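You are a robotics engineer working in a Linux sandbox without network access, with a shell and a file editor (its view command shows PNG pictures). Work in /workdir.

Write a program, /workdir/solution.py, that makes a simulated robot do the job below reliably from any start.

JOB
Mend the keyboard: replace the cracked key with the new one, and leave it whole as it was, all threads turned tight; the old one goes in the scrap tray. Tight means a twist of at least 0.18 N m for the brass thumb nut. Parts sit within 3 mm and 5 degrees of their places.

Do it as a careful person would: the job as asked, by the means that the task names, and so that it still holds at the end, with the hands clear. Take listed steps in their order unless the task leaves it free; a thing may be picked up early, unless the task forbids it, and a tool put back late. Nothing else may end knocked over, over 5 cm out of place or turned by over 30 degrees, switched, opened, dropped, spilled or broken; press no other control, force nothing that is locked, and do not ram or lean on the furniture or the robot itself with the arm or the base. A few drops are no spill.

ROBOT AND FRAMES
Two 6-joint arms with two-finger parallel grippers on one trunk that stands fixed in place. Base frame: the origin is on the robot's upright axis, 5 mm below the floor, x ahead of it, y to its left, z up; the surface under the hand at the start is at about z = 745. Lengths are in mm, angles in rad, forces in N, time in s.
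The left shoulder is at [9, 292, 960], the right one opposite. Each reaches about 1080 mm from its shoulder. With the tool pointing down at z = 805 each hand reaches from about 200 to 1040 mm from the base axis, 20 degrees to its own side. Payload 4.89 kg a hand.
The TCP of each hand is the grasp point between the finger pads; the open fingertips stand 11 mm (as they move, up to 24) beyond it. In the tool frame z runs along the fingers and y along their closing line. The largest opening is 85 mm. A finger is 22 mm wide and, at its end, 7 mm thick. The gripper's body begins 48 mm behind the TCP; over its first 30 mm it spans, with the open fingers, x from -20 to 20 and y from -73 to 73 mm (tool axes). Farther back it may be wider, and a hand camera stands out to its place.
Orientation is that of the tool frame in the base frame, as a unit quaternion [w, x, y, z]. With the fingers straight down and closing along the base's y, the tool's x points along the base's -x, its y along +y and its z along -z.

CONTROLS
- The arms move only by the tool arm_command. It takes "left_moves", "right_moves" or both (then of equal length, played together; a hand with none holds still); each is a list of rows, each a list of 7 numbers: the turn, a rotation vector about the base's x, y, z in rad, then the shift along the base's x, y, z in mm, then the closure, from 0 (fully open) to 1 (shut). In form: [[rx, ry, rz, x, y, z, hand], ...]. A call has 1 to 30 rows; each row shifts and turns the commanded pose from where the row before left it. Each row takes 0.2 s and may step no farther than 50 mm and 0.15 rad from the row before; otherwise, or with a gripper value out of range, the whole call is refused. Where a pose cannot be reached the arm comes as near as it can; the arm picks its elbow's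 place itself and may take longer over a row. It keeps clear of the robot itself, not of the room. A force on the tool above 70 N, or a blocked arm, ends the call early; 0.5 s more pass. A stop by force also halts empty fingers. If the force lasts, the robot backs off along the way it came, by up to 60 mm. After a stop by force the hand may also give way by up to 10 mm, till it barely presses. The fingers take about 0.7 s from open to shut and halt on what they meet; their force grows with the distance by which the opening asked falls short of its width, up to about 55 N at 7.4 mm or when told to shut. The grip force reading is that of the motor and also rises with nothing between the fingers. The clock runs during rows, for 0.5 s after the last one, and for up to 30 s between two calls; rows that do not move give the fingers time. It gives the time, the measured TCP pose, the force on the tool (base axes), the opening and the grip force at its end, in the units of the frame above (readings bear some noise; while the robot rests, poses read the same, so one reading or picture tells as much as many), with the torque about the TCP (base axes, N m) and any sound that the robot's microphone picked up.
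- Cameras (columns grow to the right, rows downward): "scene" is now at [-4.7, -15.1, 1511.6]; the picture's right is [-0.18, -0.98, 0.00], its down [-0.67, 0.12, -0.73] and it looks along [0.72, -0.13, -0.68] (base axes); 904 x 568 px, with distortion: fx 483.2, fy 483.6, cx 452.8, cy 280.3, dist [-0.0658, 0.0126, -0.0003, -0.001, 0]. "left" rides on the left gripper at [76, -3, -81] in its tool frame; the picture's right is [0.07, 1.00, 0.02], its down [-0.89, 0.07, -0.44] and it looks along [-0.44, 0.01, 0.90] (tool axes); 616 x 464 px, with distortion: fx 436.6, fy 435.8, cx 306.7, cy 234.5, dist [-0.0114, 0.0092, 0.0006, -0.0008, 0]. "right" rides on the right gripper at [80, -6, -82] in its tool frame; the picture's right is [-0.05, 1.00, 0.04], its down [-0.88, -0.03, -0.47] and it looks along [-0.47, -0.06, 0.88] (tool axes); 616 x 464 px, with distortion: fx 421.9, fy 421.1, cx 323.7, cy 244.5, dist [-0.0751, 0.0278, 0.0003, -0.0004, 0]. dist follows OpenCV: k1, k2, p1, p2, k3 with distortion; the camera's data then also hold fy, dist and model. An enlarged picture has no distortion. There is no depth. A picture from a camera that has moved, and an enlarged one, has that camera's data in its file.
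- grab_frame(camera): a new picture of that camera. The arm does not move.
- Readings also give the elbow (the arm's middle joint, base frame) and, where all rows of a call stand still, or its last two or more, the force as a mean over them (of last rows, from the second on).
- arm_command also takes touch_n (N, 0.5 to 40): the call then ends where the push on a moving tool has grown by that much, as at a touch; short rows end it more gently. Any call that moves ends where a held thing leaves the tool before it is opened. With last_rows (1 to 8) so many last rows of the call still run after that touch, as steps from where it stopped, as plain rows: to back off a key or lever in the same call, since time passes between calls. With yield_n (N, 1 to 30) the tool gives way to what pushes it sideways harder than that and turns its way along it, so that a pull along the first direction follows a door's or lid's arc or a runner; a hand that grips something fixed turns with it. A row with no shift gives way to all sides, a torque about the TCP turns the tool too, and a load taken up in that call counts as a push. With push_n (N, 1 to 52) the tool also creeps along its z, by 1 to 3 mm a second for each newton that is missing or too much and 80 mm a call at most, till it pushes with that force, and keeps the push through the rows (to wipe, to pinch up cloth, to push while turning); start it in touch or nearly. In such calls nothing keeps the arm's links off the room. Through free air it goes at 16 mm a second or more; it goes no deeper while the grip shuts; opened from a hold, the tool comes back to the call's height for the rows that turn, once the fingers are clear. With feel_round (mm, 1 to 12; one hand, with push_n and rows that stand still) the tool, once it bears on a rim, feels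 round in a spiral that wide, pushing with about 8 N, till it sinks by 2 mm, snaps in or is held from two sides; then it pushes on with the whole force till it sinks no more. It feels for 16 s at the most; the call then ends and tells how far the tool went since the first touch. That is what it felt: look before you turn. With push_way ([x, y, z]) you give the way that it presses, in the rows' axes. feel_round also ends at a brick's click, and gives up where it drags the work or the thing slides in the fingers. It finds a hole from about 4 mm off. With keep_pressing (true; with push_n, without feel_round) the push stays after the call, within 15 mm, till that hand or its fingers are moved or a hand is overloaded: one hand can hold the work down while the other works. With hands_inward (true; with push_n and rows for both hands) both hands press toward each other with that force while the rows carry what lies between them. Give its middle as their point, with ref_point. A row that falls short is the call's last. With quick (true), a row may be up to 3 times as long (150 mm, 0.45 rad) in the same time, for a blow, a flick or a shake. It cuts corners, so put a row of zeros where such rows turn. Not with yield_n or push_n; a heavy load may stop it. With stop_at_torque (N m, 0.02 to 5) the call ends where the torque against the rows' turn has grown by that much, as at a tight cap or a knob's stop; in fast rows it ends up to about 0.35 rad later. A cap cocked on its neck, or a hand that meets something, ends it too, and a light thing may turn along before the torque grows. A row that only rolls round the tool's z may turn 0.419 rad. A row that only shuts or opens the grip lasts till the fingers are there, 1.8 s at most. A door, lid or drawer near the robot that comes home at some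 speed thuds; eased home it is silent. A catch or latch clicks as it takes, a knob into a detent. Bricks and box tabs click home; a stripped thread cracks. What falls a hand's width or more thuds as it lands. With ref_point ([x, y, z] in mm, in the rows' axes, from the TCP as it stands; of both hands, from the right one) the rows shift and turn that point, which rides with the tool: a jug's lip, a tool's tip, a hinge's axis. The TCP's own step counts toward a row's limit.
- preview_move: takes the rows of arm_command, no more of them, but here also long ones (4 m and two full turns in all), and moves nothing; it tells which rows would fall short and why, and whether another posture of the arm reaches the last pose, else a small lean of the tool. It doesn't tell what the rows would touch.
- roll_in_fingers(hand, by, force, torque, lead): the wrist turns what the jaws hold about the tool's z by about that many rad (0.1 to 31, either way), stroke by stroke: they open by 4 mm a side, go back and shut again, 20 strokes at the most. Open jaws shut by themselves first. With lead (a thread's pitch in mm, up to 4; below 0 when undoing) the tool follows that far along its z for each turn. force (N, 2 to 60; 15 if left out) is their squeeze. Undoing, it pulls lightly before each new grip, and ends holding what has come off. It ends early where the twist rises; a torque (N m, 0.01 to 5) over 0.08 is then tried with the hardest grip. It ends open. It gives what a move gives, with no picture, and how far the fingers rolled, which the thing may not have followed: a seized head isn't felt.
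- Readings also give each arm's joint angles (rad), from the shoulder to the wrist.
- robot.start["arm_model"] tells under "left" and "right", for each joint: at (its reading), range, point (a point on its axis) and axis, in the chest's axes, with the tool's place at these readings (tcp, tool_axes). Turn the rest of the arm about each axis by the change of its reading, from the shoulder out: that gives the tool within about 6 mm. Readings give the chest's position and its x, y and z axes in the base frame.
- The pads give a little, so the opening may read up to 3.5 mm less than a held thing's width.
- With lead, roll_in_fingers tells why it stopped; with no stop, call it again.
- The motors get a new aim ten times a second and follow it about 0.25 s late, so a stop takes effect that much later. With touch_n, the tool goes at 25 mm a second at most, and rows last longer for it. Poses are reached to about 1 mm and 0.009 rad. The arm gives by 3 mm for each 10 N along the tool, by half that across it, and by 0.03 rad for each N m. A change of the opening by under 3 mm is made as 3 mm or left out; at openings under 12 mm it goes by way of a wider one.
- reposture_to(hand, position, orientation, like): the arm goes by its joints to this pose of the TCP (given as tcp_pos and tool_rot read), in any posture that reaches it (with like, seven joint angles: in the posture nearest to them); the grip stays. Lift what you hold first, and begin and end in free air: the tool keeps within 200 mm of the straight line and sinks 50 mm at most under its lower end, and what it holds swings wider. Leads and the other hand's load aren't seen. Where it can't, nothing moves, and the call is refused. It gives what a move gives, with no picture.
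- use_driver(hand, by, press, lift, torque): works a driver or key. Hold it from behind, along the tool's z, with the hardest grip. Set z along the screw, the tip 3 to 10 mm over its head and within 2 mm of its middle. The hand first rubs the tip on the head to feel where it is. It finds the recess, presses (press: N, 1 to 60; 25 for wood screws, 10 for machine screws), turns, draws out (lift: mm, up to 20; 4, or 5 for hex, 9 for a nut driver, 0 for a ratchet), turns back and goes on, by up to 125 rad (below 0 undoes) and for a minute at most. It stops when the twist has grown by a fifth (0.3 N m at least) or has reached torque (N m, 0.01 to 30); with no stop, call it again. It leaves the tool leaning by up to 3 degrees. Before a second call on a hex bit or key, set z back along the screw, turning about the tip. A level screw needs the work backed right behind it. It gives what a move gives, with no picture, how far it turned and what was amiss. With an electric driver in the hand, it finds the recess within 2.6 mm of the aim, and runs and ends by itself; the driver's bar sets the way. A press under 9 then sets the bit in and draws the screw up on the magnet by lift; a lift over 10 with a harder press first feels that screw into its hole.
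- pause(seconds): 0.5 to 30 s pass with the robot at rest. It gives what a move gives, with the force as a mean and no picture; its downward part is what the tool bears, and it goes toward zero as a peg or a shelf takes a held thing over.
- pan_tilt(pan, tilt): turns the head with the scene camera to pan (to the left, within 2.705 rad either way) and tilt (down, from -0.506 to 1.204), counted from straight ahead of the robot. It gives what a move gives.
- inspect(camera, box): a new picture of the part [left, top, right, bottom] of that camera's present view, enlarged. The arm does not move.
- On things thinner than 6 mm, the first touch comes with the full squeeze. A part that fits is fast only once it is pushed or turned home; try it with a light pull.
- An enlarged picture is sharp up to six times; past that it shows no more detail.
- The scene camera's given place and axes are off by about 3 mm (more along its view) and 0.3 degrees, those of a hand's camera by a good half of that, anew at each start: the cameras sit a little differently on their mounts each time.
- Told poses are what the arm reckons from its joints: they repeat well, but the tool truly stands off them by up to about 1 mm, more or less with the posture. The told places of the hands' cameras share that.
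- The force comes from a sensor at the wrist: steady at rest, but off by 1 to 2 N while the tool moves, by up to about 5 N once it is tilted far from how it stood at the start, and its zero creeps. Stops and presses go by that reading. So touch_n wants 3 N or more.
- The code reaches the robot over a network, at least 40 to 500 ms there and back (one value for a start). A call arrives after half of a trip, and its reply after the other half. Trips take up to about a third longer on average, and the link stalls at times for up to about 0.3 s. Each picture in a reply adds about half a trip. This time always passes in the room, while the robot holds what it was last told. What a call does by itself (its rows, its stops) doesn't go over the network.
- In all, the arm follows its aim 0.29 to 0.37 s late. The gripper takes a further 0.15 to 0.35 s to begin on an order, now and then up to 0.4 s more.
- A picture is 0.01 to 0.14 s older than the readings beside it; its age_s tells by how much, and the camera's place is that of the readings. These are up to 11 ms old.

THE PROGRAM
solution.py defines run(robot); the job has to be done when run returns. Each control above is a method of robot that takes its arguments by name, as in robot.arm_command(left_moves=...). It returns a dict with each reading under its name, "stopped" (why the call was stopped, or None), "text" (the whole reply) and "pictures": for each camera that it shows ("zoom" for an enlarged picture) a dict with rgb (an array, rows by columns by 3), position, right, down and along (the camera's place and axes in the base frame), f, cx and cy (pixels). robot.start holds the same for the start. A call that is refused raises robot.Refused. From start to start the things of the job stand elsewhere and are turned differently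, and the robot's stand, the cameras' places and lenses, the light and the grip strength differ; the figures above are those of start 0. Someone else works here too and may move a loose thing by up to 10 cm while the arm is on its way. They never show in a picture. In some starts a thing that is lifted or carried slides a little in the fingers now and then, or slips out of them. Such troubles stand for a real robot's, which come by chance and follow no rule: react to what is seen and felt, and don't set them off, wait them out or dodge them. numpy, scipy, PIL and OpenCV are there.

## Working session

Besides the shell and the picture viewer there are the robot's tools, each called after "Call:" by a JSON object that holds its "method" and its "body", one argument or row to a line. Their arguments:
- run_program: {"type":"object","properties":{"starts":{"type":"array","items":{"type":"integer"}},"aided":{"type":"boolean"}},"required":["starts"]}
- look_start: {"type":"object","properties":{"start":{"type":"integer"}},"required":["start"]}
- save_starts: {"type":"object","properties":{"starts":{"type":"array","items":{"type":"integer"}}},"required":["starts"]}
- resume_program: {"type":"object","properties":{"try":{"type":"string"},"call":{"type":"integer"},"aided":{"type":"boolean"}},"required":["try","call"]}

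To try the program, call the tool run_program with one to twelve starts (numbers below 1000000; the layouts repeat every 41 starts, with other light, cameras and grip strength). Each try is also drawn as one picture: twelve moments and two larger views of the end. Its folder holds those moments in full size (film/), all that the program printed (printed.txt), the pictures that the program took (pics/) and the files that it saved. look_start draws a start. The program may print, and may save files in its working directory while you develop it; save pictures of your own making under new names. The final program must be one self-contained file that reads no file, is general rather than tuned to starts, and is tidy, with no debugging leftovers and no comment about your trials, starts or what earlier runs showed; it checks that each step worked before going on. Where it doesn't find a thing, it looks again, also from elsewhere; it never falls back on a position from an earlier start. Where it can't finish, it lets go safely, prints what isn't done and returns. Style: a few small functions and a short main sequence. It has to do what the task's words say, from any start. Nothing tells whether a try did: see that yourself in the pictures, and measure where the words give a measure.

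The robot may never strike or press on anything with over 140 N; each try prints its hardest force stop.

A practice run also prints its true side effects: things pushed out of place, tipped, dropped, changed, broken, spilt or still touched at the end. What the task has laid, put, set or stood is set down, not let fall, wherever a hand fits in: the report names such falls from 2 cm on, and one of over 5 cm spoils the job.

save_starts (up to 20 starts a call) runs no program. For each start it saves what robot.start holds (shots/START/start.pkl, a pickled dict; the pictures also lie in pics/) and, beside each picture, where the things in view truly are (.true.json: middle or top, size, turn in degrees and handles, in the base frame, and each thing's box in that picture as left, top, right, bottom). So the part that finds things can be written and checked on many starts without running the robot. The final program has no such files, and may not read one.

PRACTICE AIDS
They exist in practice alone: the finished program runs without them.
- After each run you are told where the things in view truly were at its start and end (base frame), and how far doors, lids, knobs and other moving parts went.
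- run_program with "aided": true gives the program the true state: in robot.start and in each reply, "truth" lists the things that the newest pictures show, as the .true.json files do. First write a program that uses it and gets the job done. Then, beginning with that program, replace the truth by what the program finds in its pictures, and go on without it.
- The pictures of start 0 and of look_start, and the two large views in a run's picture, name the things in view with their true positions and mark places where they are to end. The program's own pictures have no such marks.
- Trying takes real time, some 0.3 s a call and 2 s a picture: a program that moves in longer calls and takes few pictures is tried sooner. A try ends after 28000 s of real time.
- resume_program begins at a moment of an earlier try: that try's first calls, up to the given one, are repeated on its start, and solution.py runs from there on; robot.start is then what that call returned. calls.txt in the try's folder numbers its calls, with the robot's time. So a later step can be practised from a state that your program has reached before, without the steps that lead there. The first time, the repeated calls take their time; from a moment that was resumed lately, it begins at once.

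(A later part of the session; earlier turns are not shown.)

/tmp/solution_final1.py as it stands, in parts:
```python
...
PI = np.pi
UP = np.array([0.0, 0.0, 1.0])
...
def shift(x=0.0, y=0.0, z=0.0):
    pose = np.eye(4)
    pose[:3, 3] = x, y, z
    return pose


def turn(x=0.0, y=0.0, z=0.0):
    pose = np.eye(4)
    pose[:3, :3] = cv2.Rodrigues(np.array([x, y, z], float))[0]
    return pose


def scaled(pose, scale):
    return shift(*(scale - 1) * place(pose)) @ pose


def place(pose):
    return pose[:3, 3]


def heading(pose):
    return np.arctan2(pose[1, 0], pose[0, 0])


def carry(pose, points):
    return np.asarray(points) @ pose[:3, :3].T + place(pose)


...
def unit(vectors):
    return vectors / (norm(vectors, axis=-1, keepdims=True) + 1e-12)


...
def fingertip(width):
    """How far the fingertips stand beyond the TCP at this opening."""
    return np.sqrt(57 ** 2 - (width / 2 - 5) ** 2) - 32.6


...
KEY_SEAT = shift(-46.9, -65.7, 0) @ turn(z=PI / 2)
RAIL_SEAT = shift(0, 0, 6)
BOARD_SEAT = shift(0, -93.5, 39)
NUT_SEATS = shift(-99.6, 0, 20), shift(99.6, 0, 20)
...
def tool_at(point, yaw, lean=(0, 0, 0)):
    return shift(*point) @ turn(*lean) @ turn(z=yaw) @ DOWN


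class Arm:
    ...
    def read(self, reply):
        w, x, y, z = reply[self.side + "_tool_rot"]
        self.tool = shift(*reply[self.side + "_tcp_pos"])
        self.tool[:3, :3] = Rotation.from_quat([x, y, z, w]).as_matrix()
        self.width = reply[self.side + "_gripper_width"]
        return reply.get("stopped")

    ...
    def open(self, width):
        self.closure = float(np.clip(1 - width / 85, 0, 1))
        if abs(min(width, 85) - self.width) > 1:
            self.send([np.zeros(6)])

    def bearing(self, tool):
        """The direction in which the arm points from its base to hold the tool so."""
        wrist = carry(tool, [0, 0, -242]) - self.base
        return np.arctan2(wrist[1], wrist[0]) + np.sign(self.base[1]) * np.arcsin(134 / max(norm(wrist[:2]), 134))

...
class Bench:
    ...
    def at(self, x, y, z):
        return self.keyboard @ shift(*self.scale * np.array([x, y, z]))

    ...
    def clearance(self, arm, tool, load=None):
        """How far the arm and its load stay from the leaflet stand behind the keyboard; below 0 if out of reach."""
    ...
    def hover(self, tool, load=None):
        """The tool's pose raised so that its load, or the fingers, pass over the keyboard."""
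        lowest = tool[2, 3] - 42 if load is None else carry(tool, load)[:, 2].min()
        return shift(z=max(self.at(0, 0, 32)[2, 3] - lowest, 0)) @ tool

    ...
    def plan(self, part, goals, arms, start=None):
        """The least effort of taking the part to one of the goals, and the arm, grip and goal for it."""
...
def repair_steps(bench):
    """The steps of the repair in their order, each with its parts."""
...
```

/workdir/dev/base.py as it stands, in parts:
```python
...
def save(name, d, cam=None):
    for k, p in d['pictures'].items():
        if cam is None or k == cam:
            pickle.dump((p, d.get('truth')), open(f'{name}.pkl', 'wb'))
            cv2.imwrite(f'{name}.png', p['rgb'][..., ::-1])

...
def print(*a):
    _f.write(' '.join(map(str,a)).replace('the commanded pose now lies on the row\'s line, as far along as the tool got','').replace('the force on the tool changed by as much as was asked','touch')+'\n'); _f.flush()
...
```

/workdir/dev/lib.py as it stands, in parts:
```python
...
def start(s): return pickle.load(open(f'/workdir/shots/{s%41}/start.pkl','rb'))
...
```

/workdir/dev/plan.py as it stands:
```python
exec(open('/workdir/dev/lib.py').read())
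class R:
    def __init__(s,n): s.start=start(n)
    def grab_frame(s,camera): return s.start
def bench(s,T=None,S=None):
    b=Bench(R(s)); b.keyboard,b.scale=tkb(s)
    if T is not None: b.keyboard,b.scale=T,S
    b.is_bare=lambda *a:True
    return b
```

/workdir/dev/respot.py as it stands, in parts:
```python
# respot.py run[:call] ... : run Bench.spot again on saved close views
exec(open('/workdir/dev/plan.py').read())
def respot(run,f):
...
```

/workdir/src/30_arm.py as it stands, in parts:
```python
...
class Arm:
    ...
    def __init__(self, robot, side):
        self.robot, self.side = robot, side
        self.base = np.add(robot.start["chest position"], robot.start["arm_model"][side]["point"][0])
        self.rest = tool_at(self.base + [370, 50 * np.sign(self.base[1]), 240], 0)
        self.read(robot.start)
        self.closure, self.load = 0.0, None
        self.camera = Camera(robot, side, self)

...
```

View /tmp/a.png

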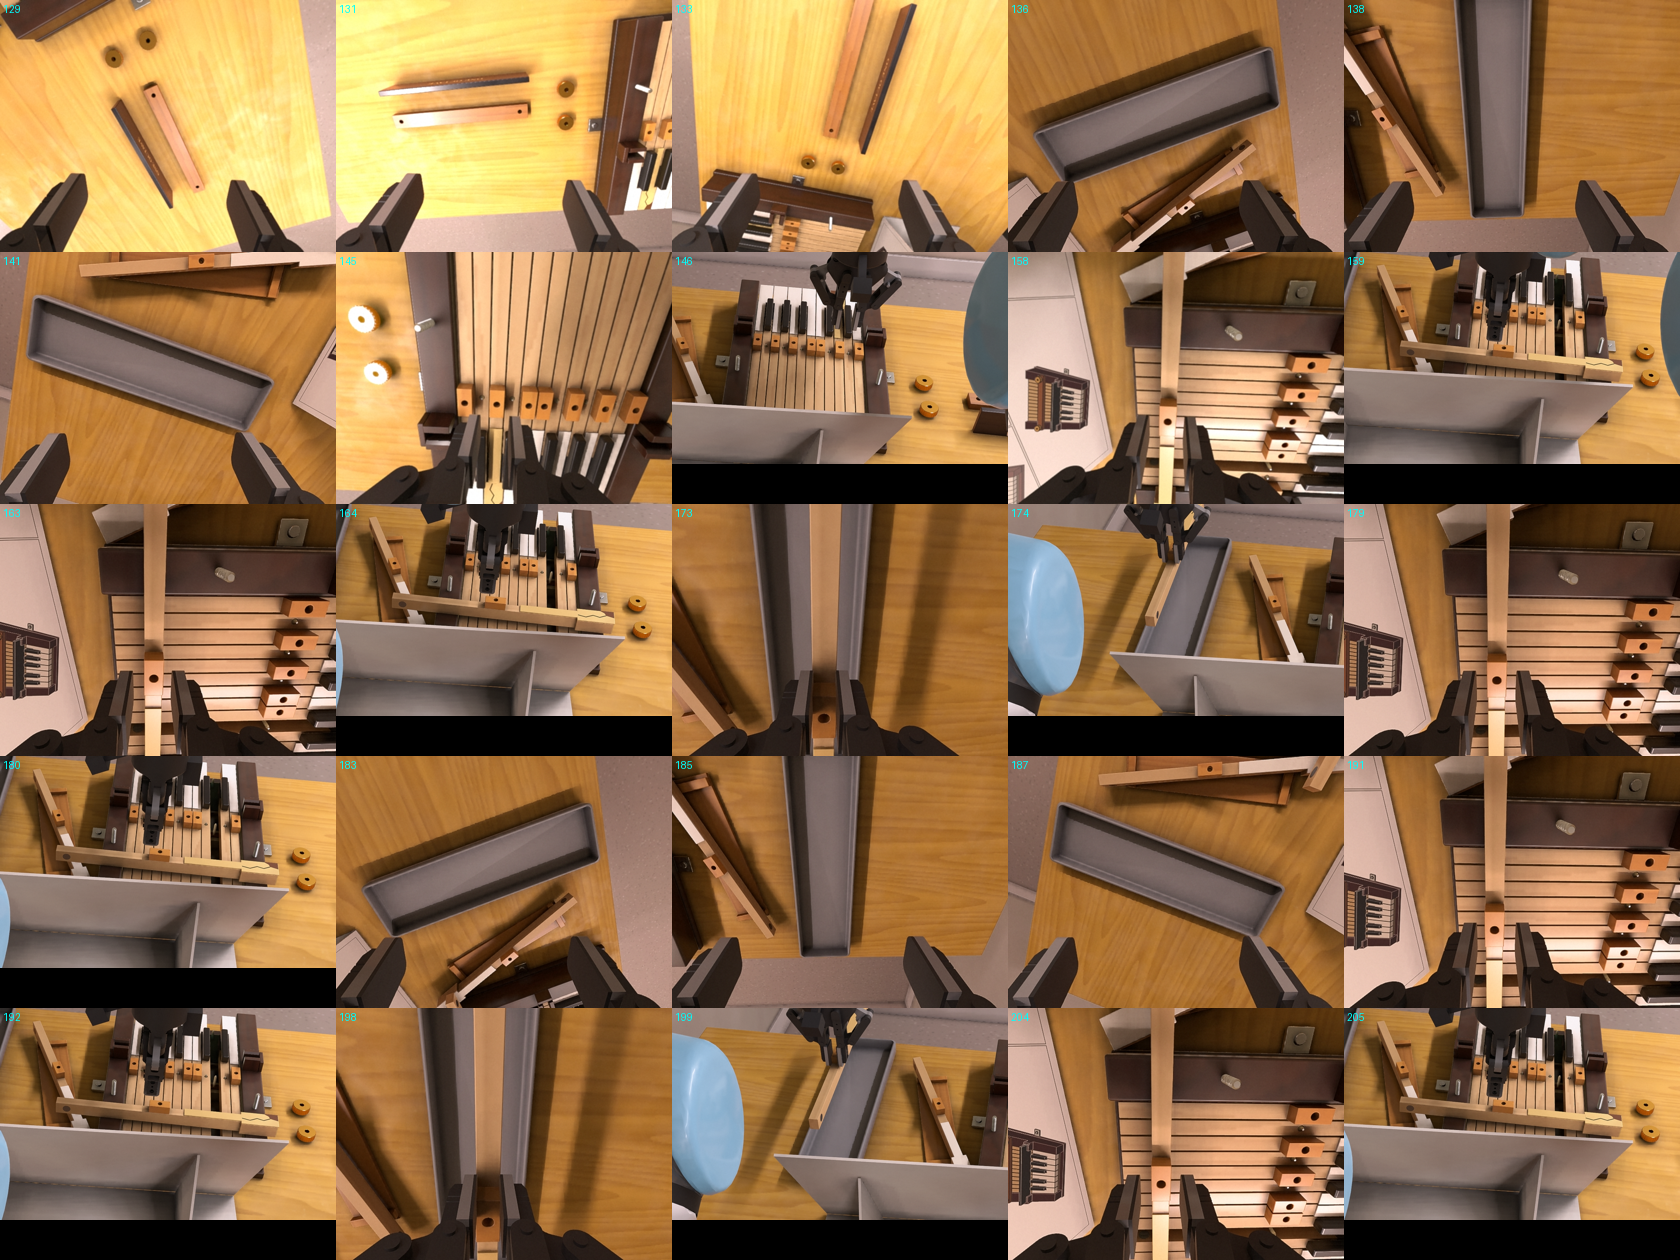

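Call:
{"method": "save_starts", "body": {
  "starts": [20,21,22,23,24,25,26,27,28,29,30,31,32,33,34]
}}

```text
shots/20: start.pkl, pics/000_scene.true.json, pics/000_right.true.json, pics/000_left.true.json
shots/21: start.pkl, pics/000_scene.true.json, pics/000_right.true.json, pics/000_left.true.json
shots/22: start.pkl, pics/000_scene.true.json, pics/000_right.true.json, pics/000_left.true.json
shots/23: start.pkl, pics/000_scene.true.json, pics/000_right.true.json, pics/000_left.true.json
shots/24: start.pkl, pics/000_scene.true.json, pics/000_right.true.json, pics/000_left.true.json
shots/25: start.pkl, pics/000_scene.true.json, pics/000_right.true.json, pics/000_left.true.json
shots/26: start.pkl, pics/000_scene.true.json, pics/000_right.true.json, pics/000_left.true.json
shots/27: start.pkl, pics/000_scene.true.json, pics/000_right.true.json, pics/000_left.true.json
shots/28: start.pkl, pics/000_scene.true.json, pics/000_right.true.json, pics/000_left.true.json
shots/29: start.pkl, pics/000_scene.true.json, pics/000_right.true.json, pics/000_left.true.json
shots/30: start.pkl, pics/000_scene.true.json, pics/000_right.true.json, pics/000_left.true.json
shots/31: start.pkl, pics/000_scene.true.json, pics/000_right.true.json, pics/000_left.true.json
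shots/32: start.pkl, pics/000_scene.true.json, pics/000_right.true.json, pics/000_left.true.json
shots/33: start.pkl, pics/000_scene.true.json, pics/000_right.true.json, pics/000_left.true.json
shots/34: start.pkl, pics/000_scene.true.json, pics/000_right.true.json, pics/000_left.true.json
```

```bash
cd /workdir && cat dev/lib.py dev/base.py dev/ed.py; ls src; wc -l src/*; cat dev/L.sh dev/R.sh; cat dev/q1.py dev/q2.py
```

```text
import sys,glob,pickle,time,json
sys.path.insert(0,'/workdir/dev')
import vis
for f in sorted(glob.glob('/workdir/src/*.py')): exec(compile(open(f).read(),f,'exec'))
exec(open("/workdir/dev/spy.py").read())
np.set_printoptions(suppress=True,precision=2,linewidth=200)
def tkb(s):
    o,y,sc=vis.true_frame(s); return shift(*o)@turn(z=y),sc
def load(s):
    V=pickle.load(open(sorted(glob.glob(f'/workdir/runs/*_start{s}/views.pkl'))[-1],'rb'))
    return {k:View(*v) for k,v in V.items()}
def draw(view,items,k=1,crop=None,gamma=.7):
    im=(255*(view.picture['rgb']/255.)**gamma).astype('u1')[...,::-1]
    im=cv2.resize(im,None,fx=k,fy=k,interpolation=cv2.INTER_CUBIC)
    for shape,pose,sc in items:
        i,p,a,sg=edges(view,shape,pose,sc)
        for q,s in zip(view.pixels(p),sg):
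            cv2.circle(im,tuple(np.round(((q+.5)*k-.5)*16).astype(int)),16,(255,255,0) if s==0 else (0,255,0),-1,cv2.LINE_AA,4)
    return im
def grid(ims,cols,out='/tmp/a.png',size=None):
    if size: ims=[cv2.resize(i,size,interpolation=cv2.INTER_AREA) for i in ims]
    ims=ims+[0*ims[0]]*(-len(ims)%cols)
    cv2.imwrite(out,np.vstack([np.hstack(ims[i:i+cols]) for i in range(0,len(ims),cols)]))
def edge_report(shape,cases,minn=20,skip=lambda k:False):
    """per edge: outward offset and z offset"""
    lab=[]
    j=0
    for k,(o,z0,z1,t) in enumerate(shape.prisms):
        for e in range(len(o)):
            for zz in (z0,z1):
                d=unit(o[(e+1)%len(o)]-o[e])
                while j<len(shape.points) and shape.points[j,2]==zz and np.allclose(shape.tangents[j,:2],d):
                    lab.append((k,e if len(o)==4 else -1,zz)); j+=1
    A={}
    for v,pose,sc in cases:
        idx,px,n,g,w=match(v,shape,pose,sc,2.0)
        P=shape.points[idx];out=np.cross(shape.tangents[idx],UP)
        f=lambda Q:((v.pixels(carry(pose,sc*Q))-px)*n).sum(1)
        r=f(P);J=np.c_[f(P+out)-r,f(P+UP)-r,f(P+[1,0,0])-r,f(P+[0,1,0])-r]
        for i,a,b,c in zip(idx,J,r,w): A.setdefault(lab[i],[]).append([*a,b,c])
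    res={}
    for k in sorted(A):
        M=np.array(A[k])
        if len(M)<minn or skip(k): continue
        J=M[:,:4] if k[1]<0 else M[:,:2]; x=np.zeros(J.shape[1])
        for wd in (3,2,1,1,.6,.6,.6):
            w=M[:,5]/(1+((M[:,4]+J@x)/wd)**2)**2; x=-np.linalg.solve((J.T*w)@J+.1*np.eye(len(x)),(J.T*w)@M[:,4])
        o=shape.prisms[k[0]][0]
        if k[1]<0: c=o.mean(0); s=f'r{norm(o[0]-c)+x[0]:.2f} c({c[0]+x[2]:.2f},{c[1]+x[3]:.2f})'
        else: s=['y0','x1','y1','x0'][k[1]]+'=%.1f'%[o[0,1]-x[0],o[1,0]+x[0],o[2,1]+x[0],o[0,0]-x[0]][k[1]]
        res.setdefault(k[0],[]).append(f'{s} z{k[2]+x[1]:.1f} q{w.mean():.1f}')
    for k in res: print(k,' | '.join(res[k]))
def undist(p):
    K=np.array([[p['f'],0,p['cx']],[0,p['fy'],p['cy']],[0,0,1]]);K2=K.copy();K2[1,1]=K[0,0]
    return dict(p,rgb=cv2.undistort(p['rgb'],K,np.array(p['dist']),None,K2))
def start(s): return pickle.load(open(f'/workdir/shots/{s%41}/start.pkl','rb'))
def fits(run):
    out=[]
    with open(glob.glob(f'/workdir/runs/{run}*/fits.pkl')[0] if not run[-1].isdigit() or '_' not in run else f'/workdir/runs/{run}/fits.pkl','rb') as f:
        while True:
            try: c,tag,vs,name,pose,sc,prior,tr=pickle.load(f)
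            except EOFError: break
            out.append(dict(call=c,tag=tag,raw=vs,name=name,shape=eval(name),pose=pose,sc=sc,prior=prior,truth=tr))
    return out
def views(f): return [View(dict(p,rgb=cv2.imdecode(p['rgb'],1)),e,t,w) for p,e,t,w in f['raw']]
def orth(v,P,S,z,ra,rb,res=.1,grid=10):
    pic=dict(v.picture,position=place(v.eye),right=v.eye[:3,0],down=v.eye[:3,1],along=v.eye[:3,2])
    return vis.ortho(pic,carry(P,S*np.array([0,0,z])),S*P[:3,0],S*P[:3,1],ra,rb,res=res,grid=grid)
def zoom(v,shape,pose,sc,r=30,k=7,marks=True):
    x,y=v.pixels(carry(pose,sc*shape.corners.mean(0))).astype(int)
    p=dict(v.picture); p['rgb']=np.pad(p['rgb'],((r,r),(r,r),(0,0)))[y:y+2*r,x:x+2*r]; p['cx']-=x-r; p['cy']-=y-r
    return draw(View(p,v.eye,v.tool,v.width),[(shape,pose,sc)]*marks,k)
import numpy as np, cv2, pickle
from scipy.spatial.transform import Rotation as Rot

def down(yaw, pitch=0.0):
    """tool down; yaw = heading of the tool's -x (camera looks that way)."""
    return Rot.from_euler('z', yaw) * Rot.from_euler('y', pitch) * Rot.from_quat([0, 1, 0, 0])

class Arm:
    def __init__(s, robot, side):
        s.r, s.side = robot, side
        s.take(robot.start)
        s.p, s.R = s.pos.copy(), s.rot
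        s.g = 0.0 if s.width>80 else (1.0 if robot.start[side+'_gripper_force']>20 else 1-s.width/85)
    def take(s, d):
        s.last = d
        s.pos = np.array(d[s.side + '_tcp_pos'], float)
        q = d[s.side + '_tool_rot']
        s.rot = Rot.from_quat([q[1], q[2], q[3], q[0]])
        s.width = d[s.side + '_gripper_width']
        s.force = np.array(d[s.side + '_ft_force'])
        s.mom = np.array(d[s.side + '_moment'])
        return d
    def sync(s):
        s.p, s.R = s.pos.copy(), s.rot
    def rows(s, rows, **kw):
        d = s.take(s.r.arm_command(**{s.side + '_moves': [list(map(float, x)) for x in rows]}, **kw))
        print('  ', s.side, 't', d['time'], s.pos, 'F', s.force, 'M', s.mom, 'w', s.width, d[s.side+'_gripper_force'], d['stopped'], {k:d[k] for k in d if 'sound' in k})
        return d
    def go(s, p=None, R=None, g=None, step=45, turn=0.14, **kw):
        p = s.p if p is None else np.array(p, float)
        R = s.R if R is None else R
        s.g = s.g if g is None else g
        dp, dr = p - s.p, (R * s.R.inv()).as_rotvec()
        n = int(max(1, np.ceil(np.linalg.norm(dp) / step), np.ceil(np.linalg.norm(dr) / turn)))
        row = [*(dr / n), *(dp / n), s.g]
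        while n > 0:
            d = s.rows([row] * min(n, 30), **kw)
            n -= 30
            if d['stopped']: break
        s.p, s.R = p, R
        if d['stopped']: s.sync()
        else: print('        err', np.round(s.pos-p,1), np.round((s.rot*R.inv()).as_rotvec(),3))
        return d
    def grip(s, w):
        s.g = float(np.clip(1 - w / 85, 0, 1))
        return s.rows([[0]*6 + [s.g]]*2)

def save(name, d, cam=None):
    for k, p in d['pictures'].items():
        if cam is None or k == cam:
            pickle.dump((p, d.get('truth')), open(f'{name}.pkl', 'wb'))
            cv2.imwrite(f'{name}.png', p['rgb'][..., ::-1])

def things(d):
    t = d['truth']
    if isinstance(t, dict):
        t = t.get('things', t)
    return t
_f = open('log.txt','a')
def print(*a):
    _f.write(' '.join(map(str,a)).replace('the commanded pose now lies on the row\'s line, as far along as the tool got','').replace('the force on the tool changed by as much as was asked','touch')+'\n'); _f.flush()
def full(robot, name, side='left', box=(0,0,616,464)):
    save(name, robot.inspect(camera=side, box=list(box)))
def tr(robot, *names):
    d = robot.grab_frame(camera='scene')
    for t in d['truth']:
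        if any(n in t['name'] for n in names): print('     TRUE', t['name'], t['centre'], t['yaw'], t['tilt'], t['foot_top_z'])
def short(d):
    print({k:v for k,v in d.items() if k not in ('text','truth','pictures') and not k.startswith(('right','chest','head')) and 'joint' not in k and 'elbow' not in k})
y=np.radians(-77.3);sc=308/300;u=np.array([np.cos(y),np.sin(y),0]);v=np.cross([0,0,1],u);z=np.array([0,0,1.])
o=np.array([653.4,98,799.3])
K=lambda a,b,c:o+sc*(a*u+b*v+c*z)
def sub(name,*pairs):
    import glob
    p=glob.glob(f'/workdir/src/{name}*')[0]; s=open(p).read()
    for a,b in zip(pairs[::2],pairs[1::2]):
        if isinstance(a,tuple):
            i=s.index(a[0]); j=s.index(a[1],i+1) if a[1] else len(s); s=s[:i]+b+s[j:]
        else:
            assert s.count(a)==1,(s.count(a),a); s=s.replace(a,b)
    open(p,'w').write(s)
00_head.py
10_shapes.py
20_see.py
25_fit.py
26_search.py
30_arm.py
40_bench.py
50_main.py
   72 src/00_head.py
  138 src/10_shapes.py
   76 src/20_see.py
   87 src/25_fit.py
   38 src/26_search.py
  126 src/30_arm.py
  532 src/40_bench.py
   47 src/50_main.py
 1116 total
#!/bin/bash
# L.sh run pattern
for d in /workdir/runs/$1*; do echo "## $(basename $d)"; grep -E "$2" $d/log.txt | sed 's/\[ */[/g; s/  */ /g; s/\. / /g; s/\.\]/]/g' | cut -c1-${3:-150}; done
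#!/bin/bash
# R.sh run from to [pattern]
awk -v a=$2 -v b=$3 '$1>=a && $1<=b' /workdir/runs/$1/log.txt | grep -E "${4:-.}" | sed 's/\[ */[/g; s/  */ /g; s/\. / /g; s/\.\]/]/g' | cut -c1-${5:-140}; echo
exec(open('/workdir/dev/respot.py').read().split("if __name__")[0])
SKEW=float(sys.argv[1])
def spotted(b,part,vs,found,point):
    ts=[t for t in _S['truth'] if part.name.split()[0] in t['name']]+EXTRA
    T=[0,0,0];Fa=[0,0,0]
    for q,face,pose in found:
        part.lie_on(face); c=carry(pose,part.corners.mean(0)); q/=part.favour
        L=T if any(norm(c-t['centre'])<12 for t in ts) else Fa
        L[face]=max(L[face],q)
    print(part.name,'near',np.round(T,2),'false',np.round(Fa,2),flush=True)
for a in '022_start12:213 019_start7:72 027_start12:41 027_start12:48 027_start12:70 027_start12:137 027_start12:122 023_start3:56 023_start12:58 022_start5:151'.split():
    run,call=a.split(':')
    for f in fits(run):
        if f['tag']=='spot' and f['call']==int(call):
            b,part,vs,point=respot(run,f); _S['truth']=f['truth']; print(SKEW,a,end=' ')
            EXTRA=[dict(centre=place(f['pose'])-7*UP)]*(run=='019_start7')
            b.spot(part,vs,point,125,[TABLE_LEVEL + 3, -30, -12, 0, 14])
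exec(open('/workdir/dev/lib.py').read())
import os
Q={}
for r in sorted(os.listdir('/workdir/runs')):
    if r[:3] not in sys.argv[1:]: continue
    for f in fits(r):
        if f['tag'] in('conf','cal') and not(r=='019_start2' and f['call']>177):
            vs=views(f); p,_,q=fit(vs,f['shape'],f['pose'] if f['prior'] is None else f['prior'],f['sc'],[3,3,2,.02,.02,.02])
            d=place(inv(f['pose'])@p)
            Q.setdefault(f['name'],[]).append((round(q,2),r,f['call'],d.round(1)))
for k,v in Q.items():
    v.sort(key=lambda x:x[0]); print(k,len(v),np.percentile([x[0] for x in v],[0,5,50]),[x[:3] for x in v[:3]]); print('   moved',[x for x in v if norm(x[3][:2])>1.5][:6])
```

```bash
cd /workdir && cat > /tmp/r.py <<'E'
exec(open('/workdir/dev/plan.py').read())
import pprint
st=start(27)
for side in 'left','right':
    m=st['arm_model'][side]
    for k in m: print(side,k,np.array(m[k]).round(3).tolist())
def span(arm,tool):
    ahead = turn(z=arm.bearing(tool))[:3, 0]
    inward = np.cross(ahead, UP) * np.sign(arm.base[1])
    hand = carry(tool, [0, 0, -242])
    knee = hand - 100 * unit(np.cross(tool[:3, 2], np.cross(UP, ahead)))
    return norm(knee - 134 * inward-arm.base)
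for s in range(35):
    b=bench(s)
    out=[]
    for seat,dz in (BOARD_SEAT,-2),(NUT_SEATS[0],12),(NUT_SEATS[1],12),(RAIL_SEAT,13),(KEY_SEAT,12):
        p=place(b.keyboard@scaled(seat,b.scale))+dz*UP
        out.append(round(min(span(a,tool_at(p,0)) for a in b.arms)))
    print(s,place(b.keyboard).round(),round(np.degrees(heading(b.keyboard))),round(b.scale,3),place(b.at(0,-72,0)).round()[:2],out)
print(b.arms[0].base, span(b.arms[0],tool_at([1040*np.cos(.349),1040*np.sin(.349),805],0)))
E
python3 /tmp/r.py
```

```text
left at [0.01, 0.259, 0.0, 1.581, 1.84, 1.571, 0.01]
left range [[-2.967, 2.967], [-1.658, 1.955], [0.0, 0.0], [0.035, 2.862], [-1.152, 4.765], [-2.967, 2.967], [-3.054, 3.054]]
left point [[60.0, 420.0, 0.0], [58.6, 282.0, 0.0], [58.6, 282.0, 0.0], [168.8, 411.9, 410.8], [546.7, 408.2, 306.6], [545.4, 281.2, 306.6], [645.5, 280.1, 206.6]]
left axis [[0.0, 0.0, -1.0], [0.01, 1.0, 0.0], [0.0, 0.0, 0.0], [0.01, 1.0, 0.0], [-0.01, -1.0, 0.0], [1.0, -0.01, 0.0], [-0.0, 0.0, 1.0]]Traceback (most recent call last):
  File "/tmp/r.py", line 6, in <module>
    for k in m: print(side,k,np.array(m[k]).round(3).tolist())
                             ~~~~~~~~~~~~~~~~~~~~^^^
numpy._core._exceptions._UFuncOutputCastingError: Cannot cast ufunc 'multiply' output from dtype('float64') to dtype('bool') with casting rule 'same_kind'
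```

```bash
cd /workdir && sed -i 's/print(side,k,np.array(m\[k\]).round(3).tolist())/print(side,k,m[k])/' /tmp/r.py && python3 /tmp/r.py
```

```text
left at [0.00995, 0.25918, 0.00017, 1.58074, 1.84028, 1.57062, 0.00977]
left range [[-2.96706, 2.96706], [-1.65806, 1.95477], [0.0, 0.0], [0.03491, 2.86234], [-1.15192, 4.76475], [-2.96706, 2.96706], [-3.05433, 3.05433]]
left point [[60.0, 420.0, 0.0], [58.6, 282.0, 0.0], [58.6, 282.0, 0.0], [168.8, 411.9, 410.8], [546.7, 408.2, 306.6], [545.4, 281.2, 306.6], [645.5, 280.1, 206.6]]
left axis [[0.0, 0.0, -1.0], [0.0099, 1.0, 0.0], [0.0, 0.0, 0.0], [0.0099, 1.0, 0.0], [-0.0099, -1.0, 0.0], [1.0, -0.0099, 0.0003], [-0.0003, 0.0002, 1.0]]
left slides [False, False, False, False, False, False, False]
left tcp [645.5, 280.1, 64.6]
left tool_axes [[-1.0, 0.0002, -0.0003], [0.0002, 1.0, -0.0002], [0.0003, -0.0002, -1.0]]
right at [0.28397, 0.11956, 0.0, 1.53938, 1.65981, 1.56992, 0.28397]
right range [[-2.96706, 2.96706], [-1.65806, 1.95477], [0.0, 0.0], [0.03491, 2.86234], [-1.15192, 4.76475], [-2.96706, 2.96706], [-3.05433, 3.05433]]
right point [[60.0, -420.0, 0.0], [21.3, -287.5, 0.0], [21.3, -287.5, 0.0], [106.7, -399.1, 422.0], [481.5, -289.7, 387.5], [446.0, -167.8, 387.5], [542.0, -139.7, 287.6]]
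right axis [[0.0, 0.0, 1.0], [-0.2801, 0.96, 0.0], [0.0, 0.0, 0.0], [-0.2801, 0.96, 0.0], [0.2801, -0.96, 0.0], [-0.96, -0.2801, -0.001], [0.0007, 0.0012, -1.0]]
right slides [False, False, False, False, False, False, False]
right tcp [542.1, -139.5, 145.5]
right tool_axes [[-1.0, 0.0001, -0.0007], [0.0001, 1.0, 0.0012], [0.0007, 0.0012, -1.0]]
0 [ 754. -271.  807.] 81 1.043 [ 829. -282.] [703, 580, 653, 607, 656]
1 [ 771. -222.  804.] 102 0.973 [ 840. -208.] [728, 637, 649, 635, 696]
2 [581.  99. 808.] -80 1.077 [505.  85.] [444, 447, 581, 509, 421]
3 [ 705. -130.  806.] 97 1.083 [ 783. -121.] [705, 582, 647, 605, 659]
4 [ 771. -155.  799.] 102 1.01 [ 842. -140.] [751, 649, 678, 655, 715]
5 [653.  98. 799.] -77 1.027 [581.  82.] [505, 510, 642, 570, 486]
6 [725.  31. 795.] -92 0.94 [657.  33.] [592, 627, 650, 665, 589]
7 [ 760. -223.  794.] -124 0.96 [ 703. -184.] [571, 700, 553, 622, 619]
8 [692. 134. 806.] -102 0.96 [624. 148.] [506, 578, 619, 590, 518]
9 [ 720. -154.  805.] 80 1.087 [ 797. -167.] [700, 560, 673, 608, 645]
10 [592. 174. 798.] -92 0.973 [522. 177.] [402, 453, 527, 480, 402]
11 [612. 153. 794.] -95 1.003 [540. 159.] [425, 483, 552, 508, 428]
12 [574. 152. 790.] -76 0.943 [508. 135.] [413, 416, 542, 472, 395]
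13 [697. 192. 794.] -79 0.993 [627. 178.] [496, 528, 629, 571, 489]
14 [647. 165. 791.] -102 0.997 [577. 180.] [446, 524, 563, 534, 459]
15 [718.   5. 798.] 99 1.067 [794.  17.] [754, 643, 610, 673, 725]
16 [ 789. -140.  801.] 81 1.063 [ 865. -151.] [769, 633, 737, 677, 717]
17 [ 772. -294.  796.] 98 0.947 [ 840. -285.] [709, 622, 630, 618, 679]
18 [ 782. -178.  797.] 76 1.017 [ 853. -196.] [741, 609, 718, 657, 690]
19 [ 795. -120.  800.] 92 1.01 [ 867. -118.] [782, 663, 732, 690, 737]
20 [554. 208. 804.] -78 1.053 [480. 192.] [363, 385, 504, 434, 347]
21 [660. 176. 807.] -97 0.97 [591. 184.] [462, 528, 580, 545, 470]
22 [ 672. -143.  813.] 84 1.073 [ 748. -152.] [661, 525, 632, 569, 607]
23 [806.  58. 789.] -80 0.953 [738.  46.] [656, 673, 751, 724, 645]
24 [656. 155. 796.] -100 1.033 [583. 168.] [458, 532, 583, 547, 468]
25 [ 720. -192.  797.] 81 0.95 [ 787. -202.] [676, 556, 645, 594, 630]
26 [ 750. -113.  806.] 77 1.057 [ 824. -130.] [737, 597, 722, 652, 681]
27 [907.  83. 790.] -91 0.977 [837.  84.] [724, 778, 835, 807, 730]
28 [ 773. -120.  811.] 86 1.083 [ 851. -125.] [766, 632, 728, 671, 714]
29 [693. -85. 810.] 92 1.04 [768. -83.] [706, 578, 648, 614, 656]
30 [ 760. -140.  792.] 84 1.01 [ 832. -147.] [736, 610, 702, 648, 688]
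31 [823.  -6. 811.] 96 1.057 [899.   1.] [858, 733, 719, 766, 813]
32 [ 776. -163.  798.] 79 1.067 [ 851. -178.] [747, 609, 719, 656, 694]
33 [ 701. -148.  793.] 85 1.037 [ 776. -154.] [682, 552, 647, 591, 632]
34 [ 796. -172.  802.] 82 1.07 [ 873. -182.] [767, 635, 728, 673, 717]
[ 60.  420.1 959.9] 814.4212882254682
```

```bash
cd /workdir && cat > /tmp/r.py <<'E'
exec(open('/workdir/dev/plan.py').read())
def span(arm,tool):
    ahead = turn(z=arm.bearing(tool))[:3, 0]
    inward = np.cross(ahead, UP) * np.sign(arm.base[1])
    hand = carry(tool, [0, 0, -242])
    knee = hand - 100 * unit(np.cross(tool[:3, 2], np.cross(UP, ahead)))
    return norm(knee - 134 * inward-arm.base)
b=bench(31); b.seen=b.keyboard
steps=repair_steps(b); part=b.parts[0]
for arm in b.arms:
  print(arm.side)
  for x in -80,-40,0,40,80:
    row=[]
    for pitch in np.arange(-.9,.91,.15):
        grip=tool_at([x, 0, 11 * abs(pitch) - part.depth], 0, [0, pitch, 0]) @ shift(z=-fingertip(part.width))
        tool=part.pose@grip; load=carry(inv(grip),part.corners); hi=shift(z=25)@b.hover(tool,load)
        c=max(b.clearance(arm,tool),b.clearance(arm,tool@turn(z=PI)))
        row.append('%d/%d:%s'%(span(arm,tool),span(arm,hi),'%d'%c if c>-1e9 else '-'))
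    print(x,' '.join(row))
E
python3 /tmp/r.py; python3 - <<'E'
import glob
from PIL import Image,ImageDraw
ss=[0,1,3,4,9,15,16,17,18,19,22,25,26,28,29,30,31,32,33,34]
out=Image.new('RGB',(5*340,4*260))
for i,s in enumerate(ss):
    f=sorted(glob.glob(f'/workdir/runs/*_start{s}/pics/00[6-9]_scene.png')+glob.glob(f'/workdir/runs/*_start{s}/pics/01[0-2]_scene.png')) or [f'/workdir/shots/{s}/pics/000_scene.png']
    im=Image.open(f[-1]).convert('RGB').crop((240,160,665,485)).resize((340,260)); ImageDraw.Draw(im).text((3,3),str(s),fill=(0,255,255)); out.paste(im,(i%5*340,i//5*260))
out.save('/tmp/a.png')
E
```

```text
left
-80 1052/1060:- 1027/1036:- 1002/1012:- 976/987:- 951/963:- 926/938:- 901/913:- 878/889:- 856/867:- 835/845:- 817/826:- 803/809:- 792/795:-33
-40 1023/1031:- 999/1008:- 975/985:- 950/962:- 926/938:- 902/914:- 879/891:- 856/868:- 835/847:- 816/826:- 799/808:-23 785/791:-19 774/778:-18
0 995/1003:- 972/981:- 948/959:- 925/937:- 902/915:- 880/892:- 857/870:- 836/848:- 816/828:- 798/809:-15 782/791:-1 769/776:4 759/763:2
40 968/976:- 945/955:- 923/934:- 901/913:- 880/892:- 858/871:- 837/850:- 817/830:- 799/811:-12 782/793:9 767/776:19 754/762:22 745/750:15
80 941/950:- 920/930:- 899/910:- 878/890:- 858/871:- 838/851:- 818/831:- 800/813:-9 783/795:15 767/778:24 753/763:26 742/750:20 733/739:13
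right
-80 793/800:-12 796/804:-15 801/811:-17 807/819:- 815/828:- 825/837:- 835/848:- 847/860:- 860/872:- 873/884:- 886/897:- 900/909:- 914/922:-
-40 795/801:-25 799/808:-31 806/816:- 814/825:- 824/836:- 835/847:- 847/860:- 861/873:- 875/887:- 889/901:- 904/914:- 919/928:- 935/943:-
0 799/805:-44 805/813:- 813/822:- 823/833:- 834/846:- 847/859:- 860/873:- 875/888:- 891/903:- 907/918:- 923/934:- 940/949:- 957/965:-
40 805/811:- 812/820:- 822/831:- 833/843:- 846/857:- 860/872:- 875/887:- 892/904:- 909/920:- 926/937:- 944/954:- 962/971:- 980/988:-
80 814/819:- 822/829:- 832/841:- 845/855:- 859/870:- 874/886:- 891/903:- 909/921:- 928/939:- 946/957:- 965/975:- 984/994:- 1004/1012:-
```

View /tmp/a.png

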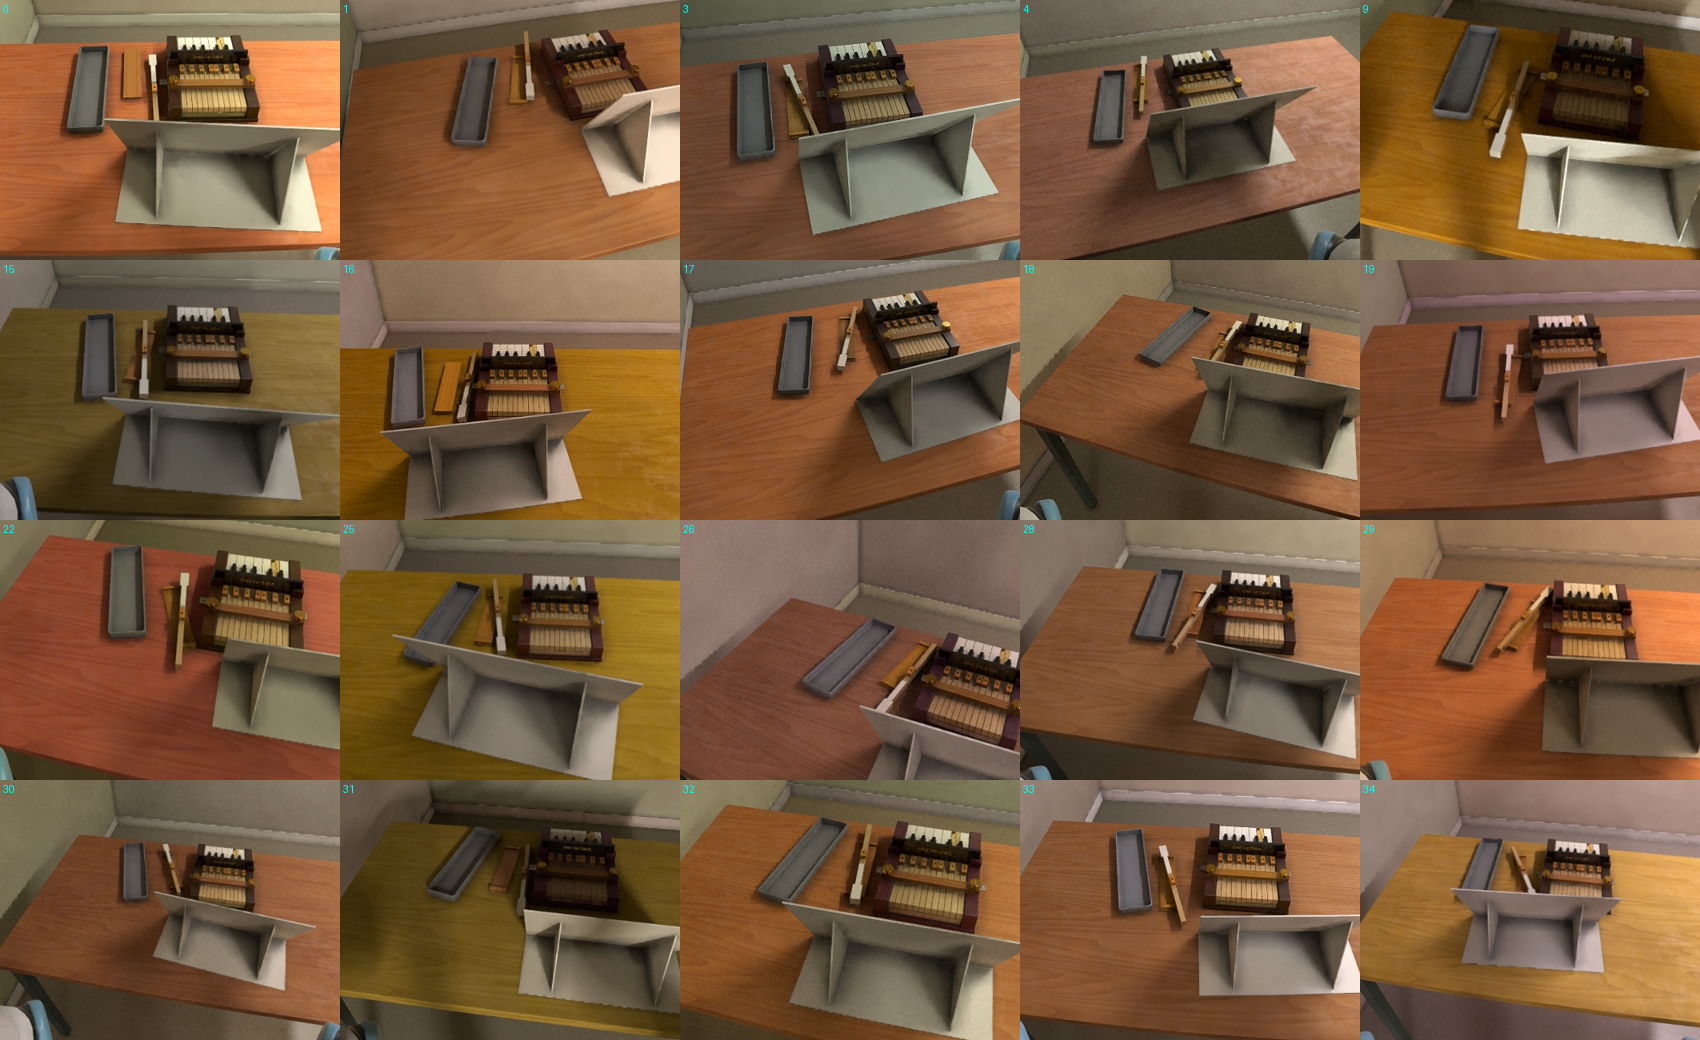

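```bash
cd /workdir && grep -n "#dev" src/*.py | cut -c1-220; sed -n '/def take(/,/def let_go/p' src/40_bench.py | grep -n "" | sed -n 1,5p; grep -h "roll " runs/036_start410/log.txt | cut -c1-170
```

```text
src/30_arm.py:30:        self.force = np.array(reply[self.side + "_ft_force"])  #dev
src/30_arm.py:105:        log('lower', round(self.tool[2, 3] - goal[2, 3], 1), self.force, self.width)  #dev
src/30_arm.py:121:            log('roll', reply['stopped'], reply[self.side + '_tcp_pos'], reply[self.side + '_gripper_width'], {k: v for k, v in reply.items() if 'roll' in k or 'sound' in k})  #dev
src/40_bench.py:70:            log('scene keyboard', place(pose), heading(pose), scale, quality)  #dev
src/40_bench.py:97:        log('calibrate', arm.side, len(views), place(pose), heading(pose), scale, quality, mils(np.eye(4), inv(camera_pose(views[0].picture)) @ views[0].eye))  #dev
src/40_bench.py:98:        keep('cal', views, KEYBOARD, pose, scale)  #dev
src/40_bench.py:115:        log('scene error', mils(np.eye(4), self.scene.error))  #dev
src/40_bench.py:116:        keep('cal', [view], KEYBOARD, self.keyboard, self.scale)  #dev
src/40_bench.py:146:        log('travel', arm.side, place(goal), 'lift', max(lifts), 'miss', mils(goal, arm.tool), stopped)  #dev
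src/40_bench.py:266:        spotted(self, part, views, found, point)  #dev
src/40_bench.py:299:        log('look', mils(np.eye(4), inv(self.keyboard @ part.seat) @ self.seen @ part.seat), place(inv(camera_pose(scene.picture) @ self.scene.error) @ scene.eye))  #dev
src/40_bench.py:300:        keep('seat', [hand, scene], BODY, self.seen, self.scale, self.keyboard)  #dev
src/40_bench.py:307:            log('confirm', len(chosen), part.name, round(quality, 2), 'moved', mils(np.eye(4), inv(part.pose) @ pose), error(part, pose))  #dev
src/40_bench.py:308:            keep('conf', chosen, part.shape, pose, self.scale, part.pose)  #dev
src/40_bench.py:354:        log('grip', part.name, arm.width, part.width)  #dev
src/40_bench.py:399:            log('aligned', mils(tool, arm.tool), error(part, arm.tool @ part.hold, True))  #dev
src/40_bench.py:424:        log('mounted', part.name, mils(np.eye(4), inv(self.seen @ part.seat) @ part.pose))  #dev
src/40_bench.py:463:        log('== bring', part.name, arm.side, 'lean', lean_and_yaw(goal @ grip)[0], 'to', place(inv(self.keyboard) @ goal))  #dev
src/50_main.py:14:            log('!! TROUBLE', trouble)  #dev
src/50_main.py:33:    spy(robot)  #dev
src/50_main.py:47:    final()  #dev
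1:    def take(self, arm, part, grip):
2:        """Grip the part, unscrew it if need be, and lift it."""
3:        self.travel(arm, self.hover(self.stance(arm, part, grip) @ grip))
4:        arm.open(self.opening(part))
5:        self.confirm(self.look(arm, part), part, [3, 3, 0.7, 0, 0, 0.02], [shift(), shift(z=5 * part.screwed)])
  50   200 roll None [738.0, -374.1, 843.0] 37.800 {'fingers rolled': -15.184}
  51   265 roll None [738.4, -374.0, 845.8] 37.800 {'fingers rolled': -12.566}
  52   330 roll None [738.0, -373.8, 848.5] 37.800 {'fingers rolled': -12.566}
  53   348 roll it has come off its thread and is still held [738.2, -373.5, 853.4] 25.400 {'fingers rolled': -3.142}
  67   447 roll None [769.7, -168.9, 843.8] 37.800 {'fingers rolled': -15.533}
  68   512 roll None [769.6, -168.6, 845.5] 37.800 {'fingers rolled': -12.566}
  69   575 roll it has come off its thread and is still held [770.0, -168.4, 852.3] 25.400 {'fingers rolled': -12.566}
 186   904 roll None [738.4, -374.0, 844.6] 37.800 {'fingers rolled': 18.326}
 187   969 roll None [737.9, -373.8, 843.2] 37.800 {'fingers rolled': 15.708}
 188  1005 roll the twist at the wrist rose to the torque asked for [738.4, -373.8, 843.4] 37.800 {'fingers rolled': 3.508}
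 208  1108 roll None [770.4, -168.8, 845.0] 37.800 {'fingers rolled': 17.977}
 209  1173 roll None [769.7, -169.5, 843.0] 37.800 {'fingers rolled': 15.708}
 210  1210 roll the twist at the wrist rose to the torque asked for [770.7, -168.4, 843.5] 37.800 {'fingers rolled': 3.962}
```

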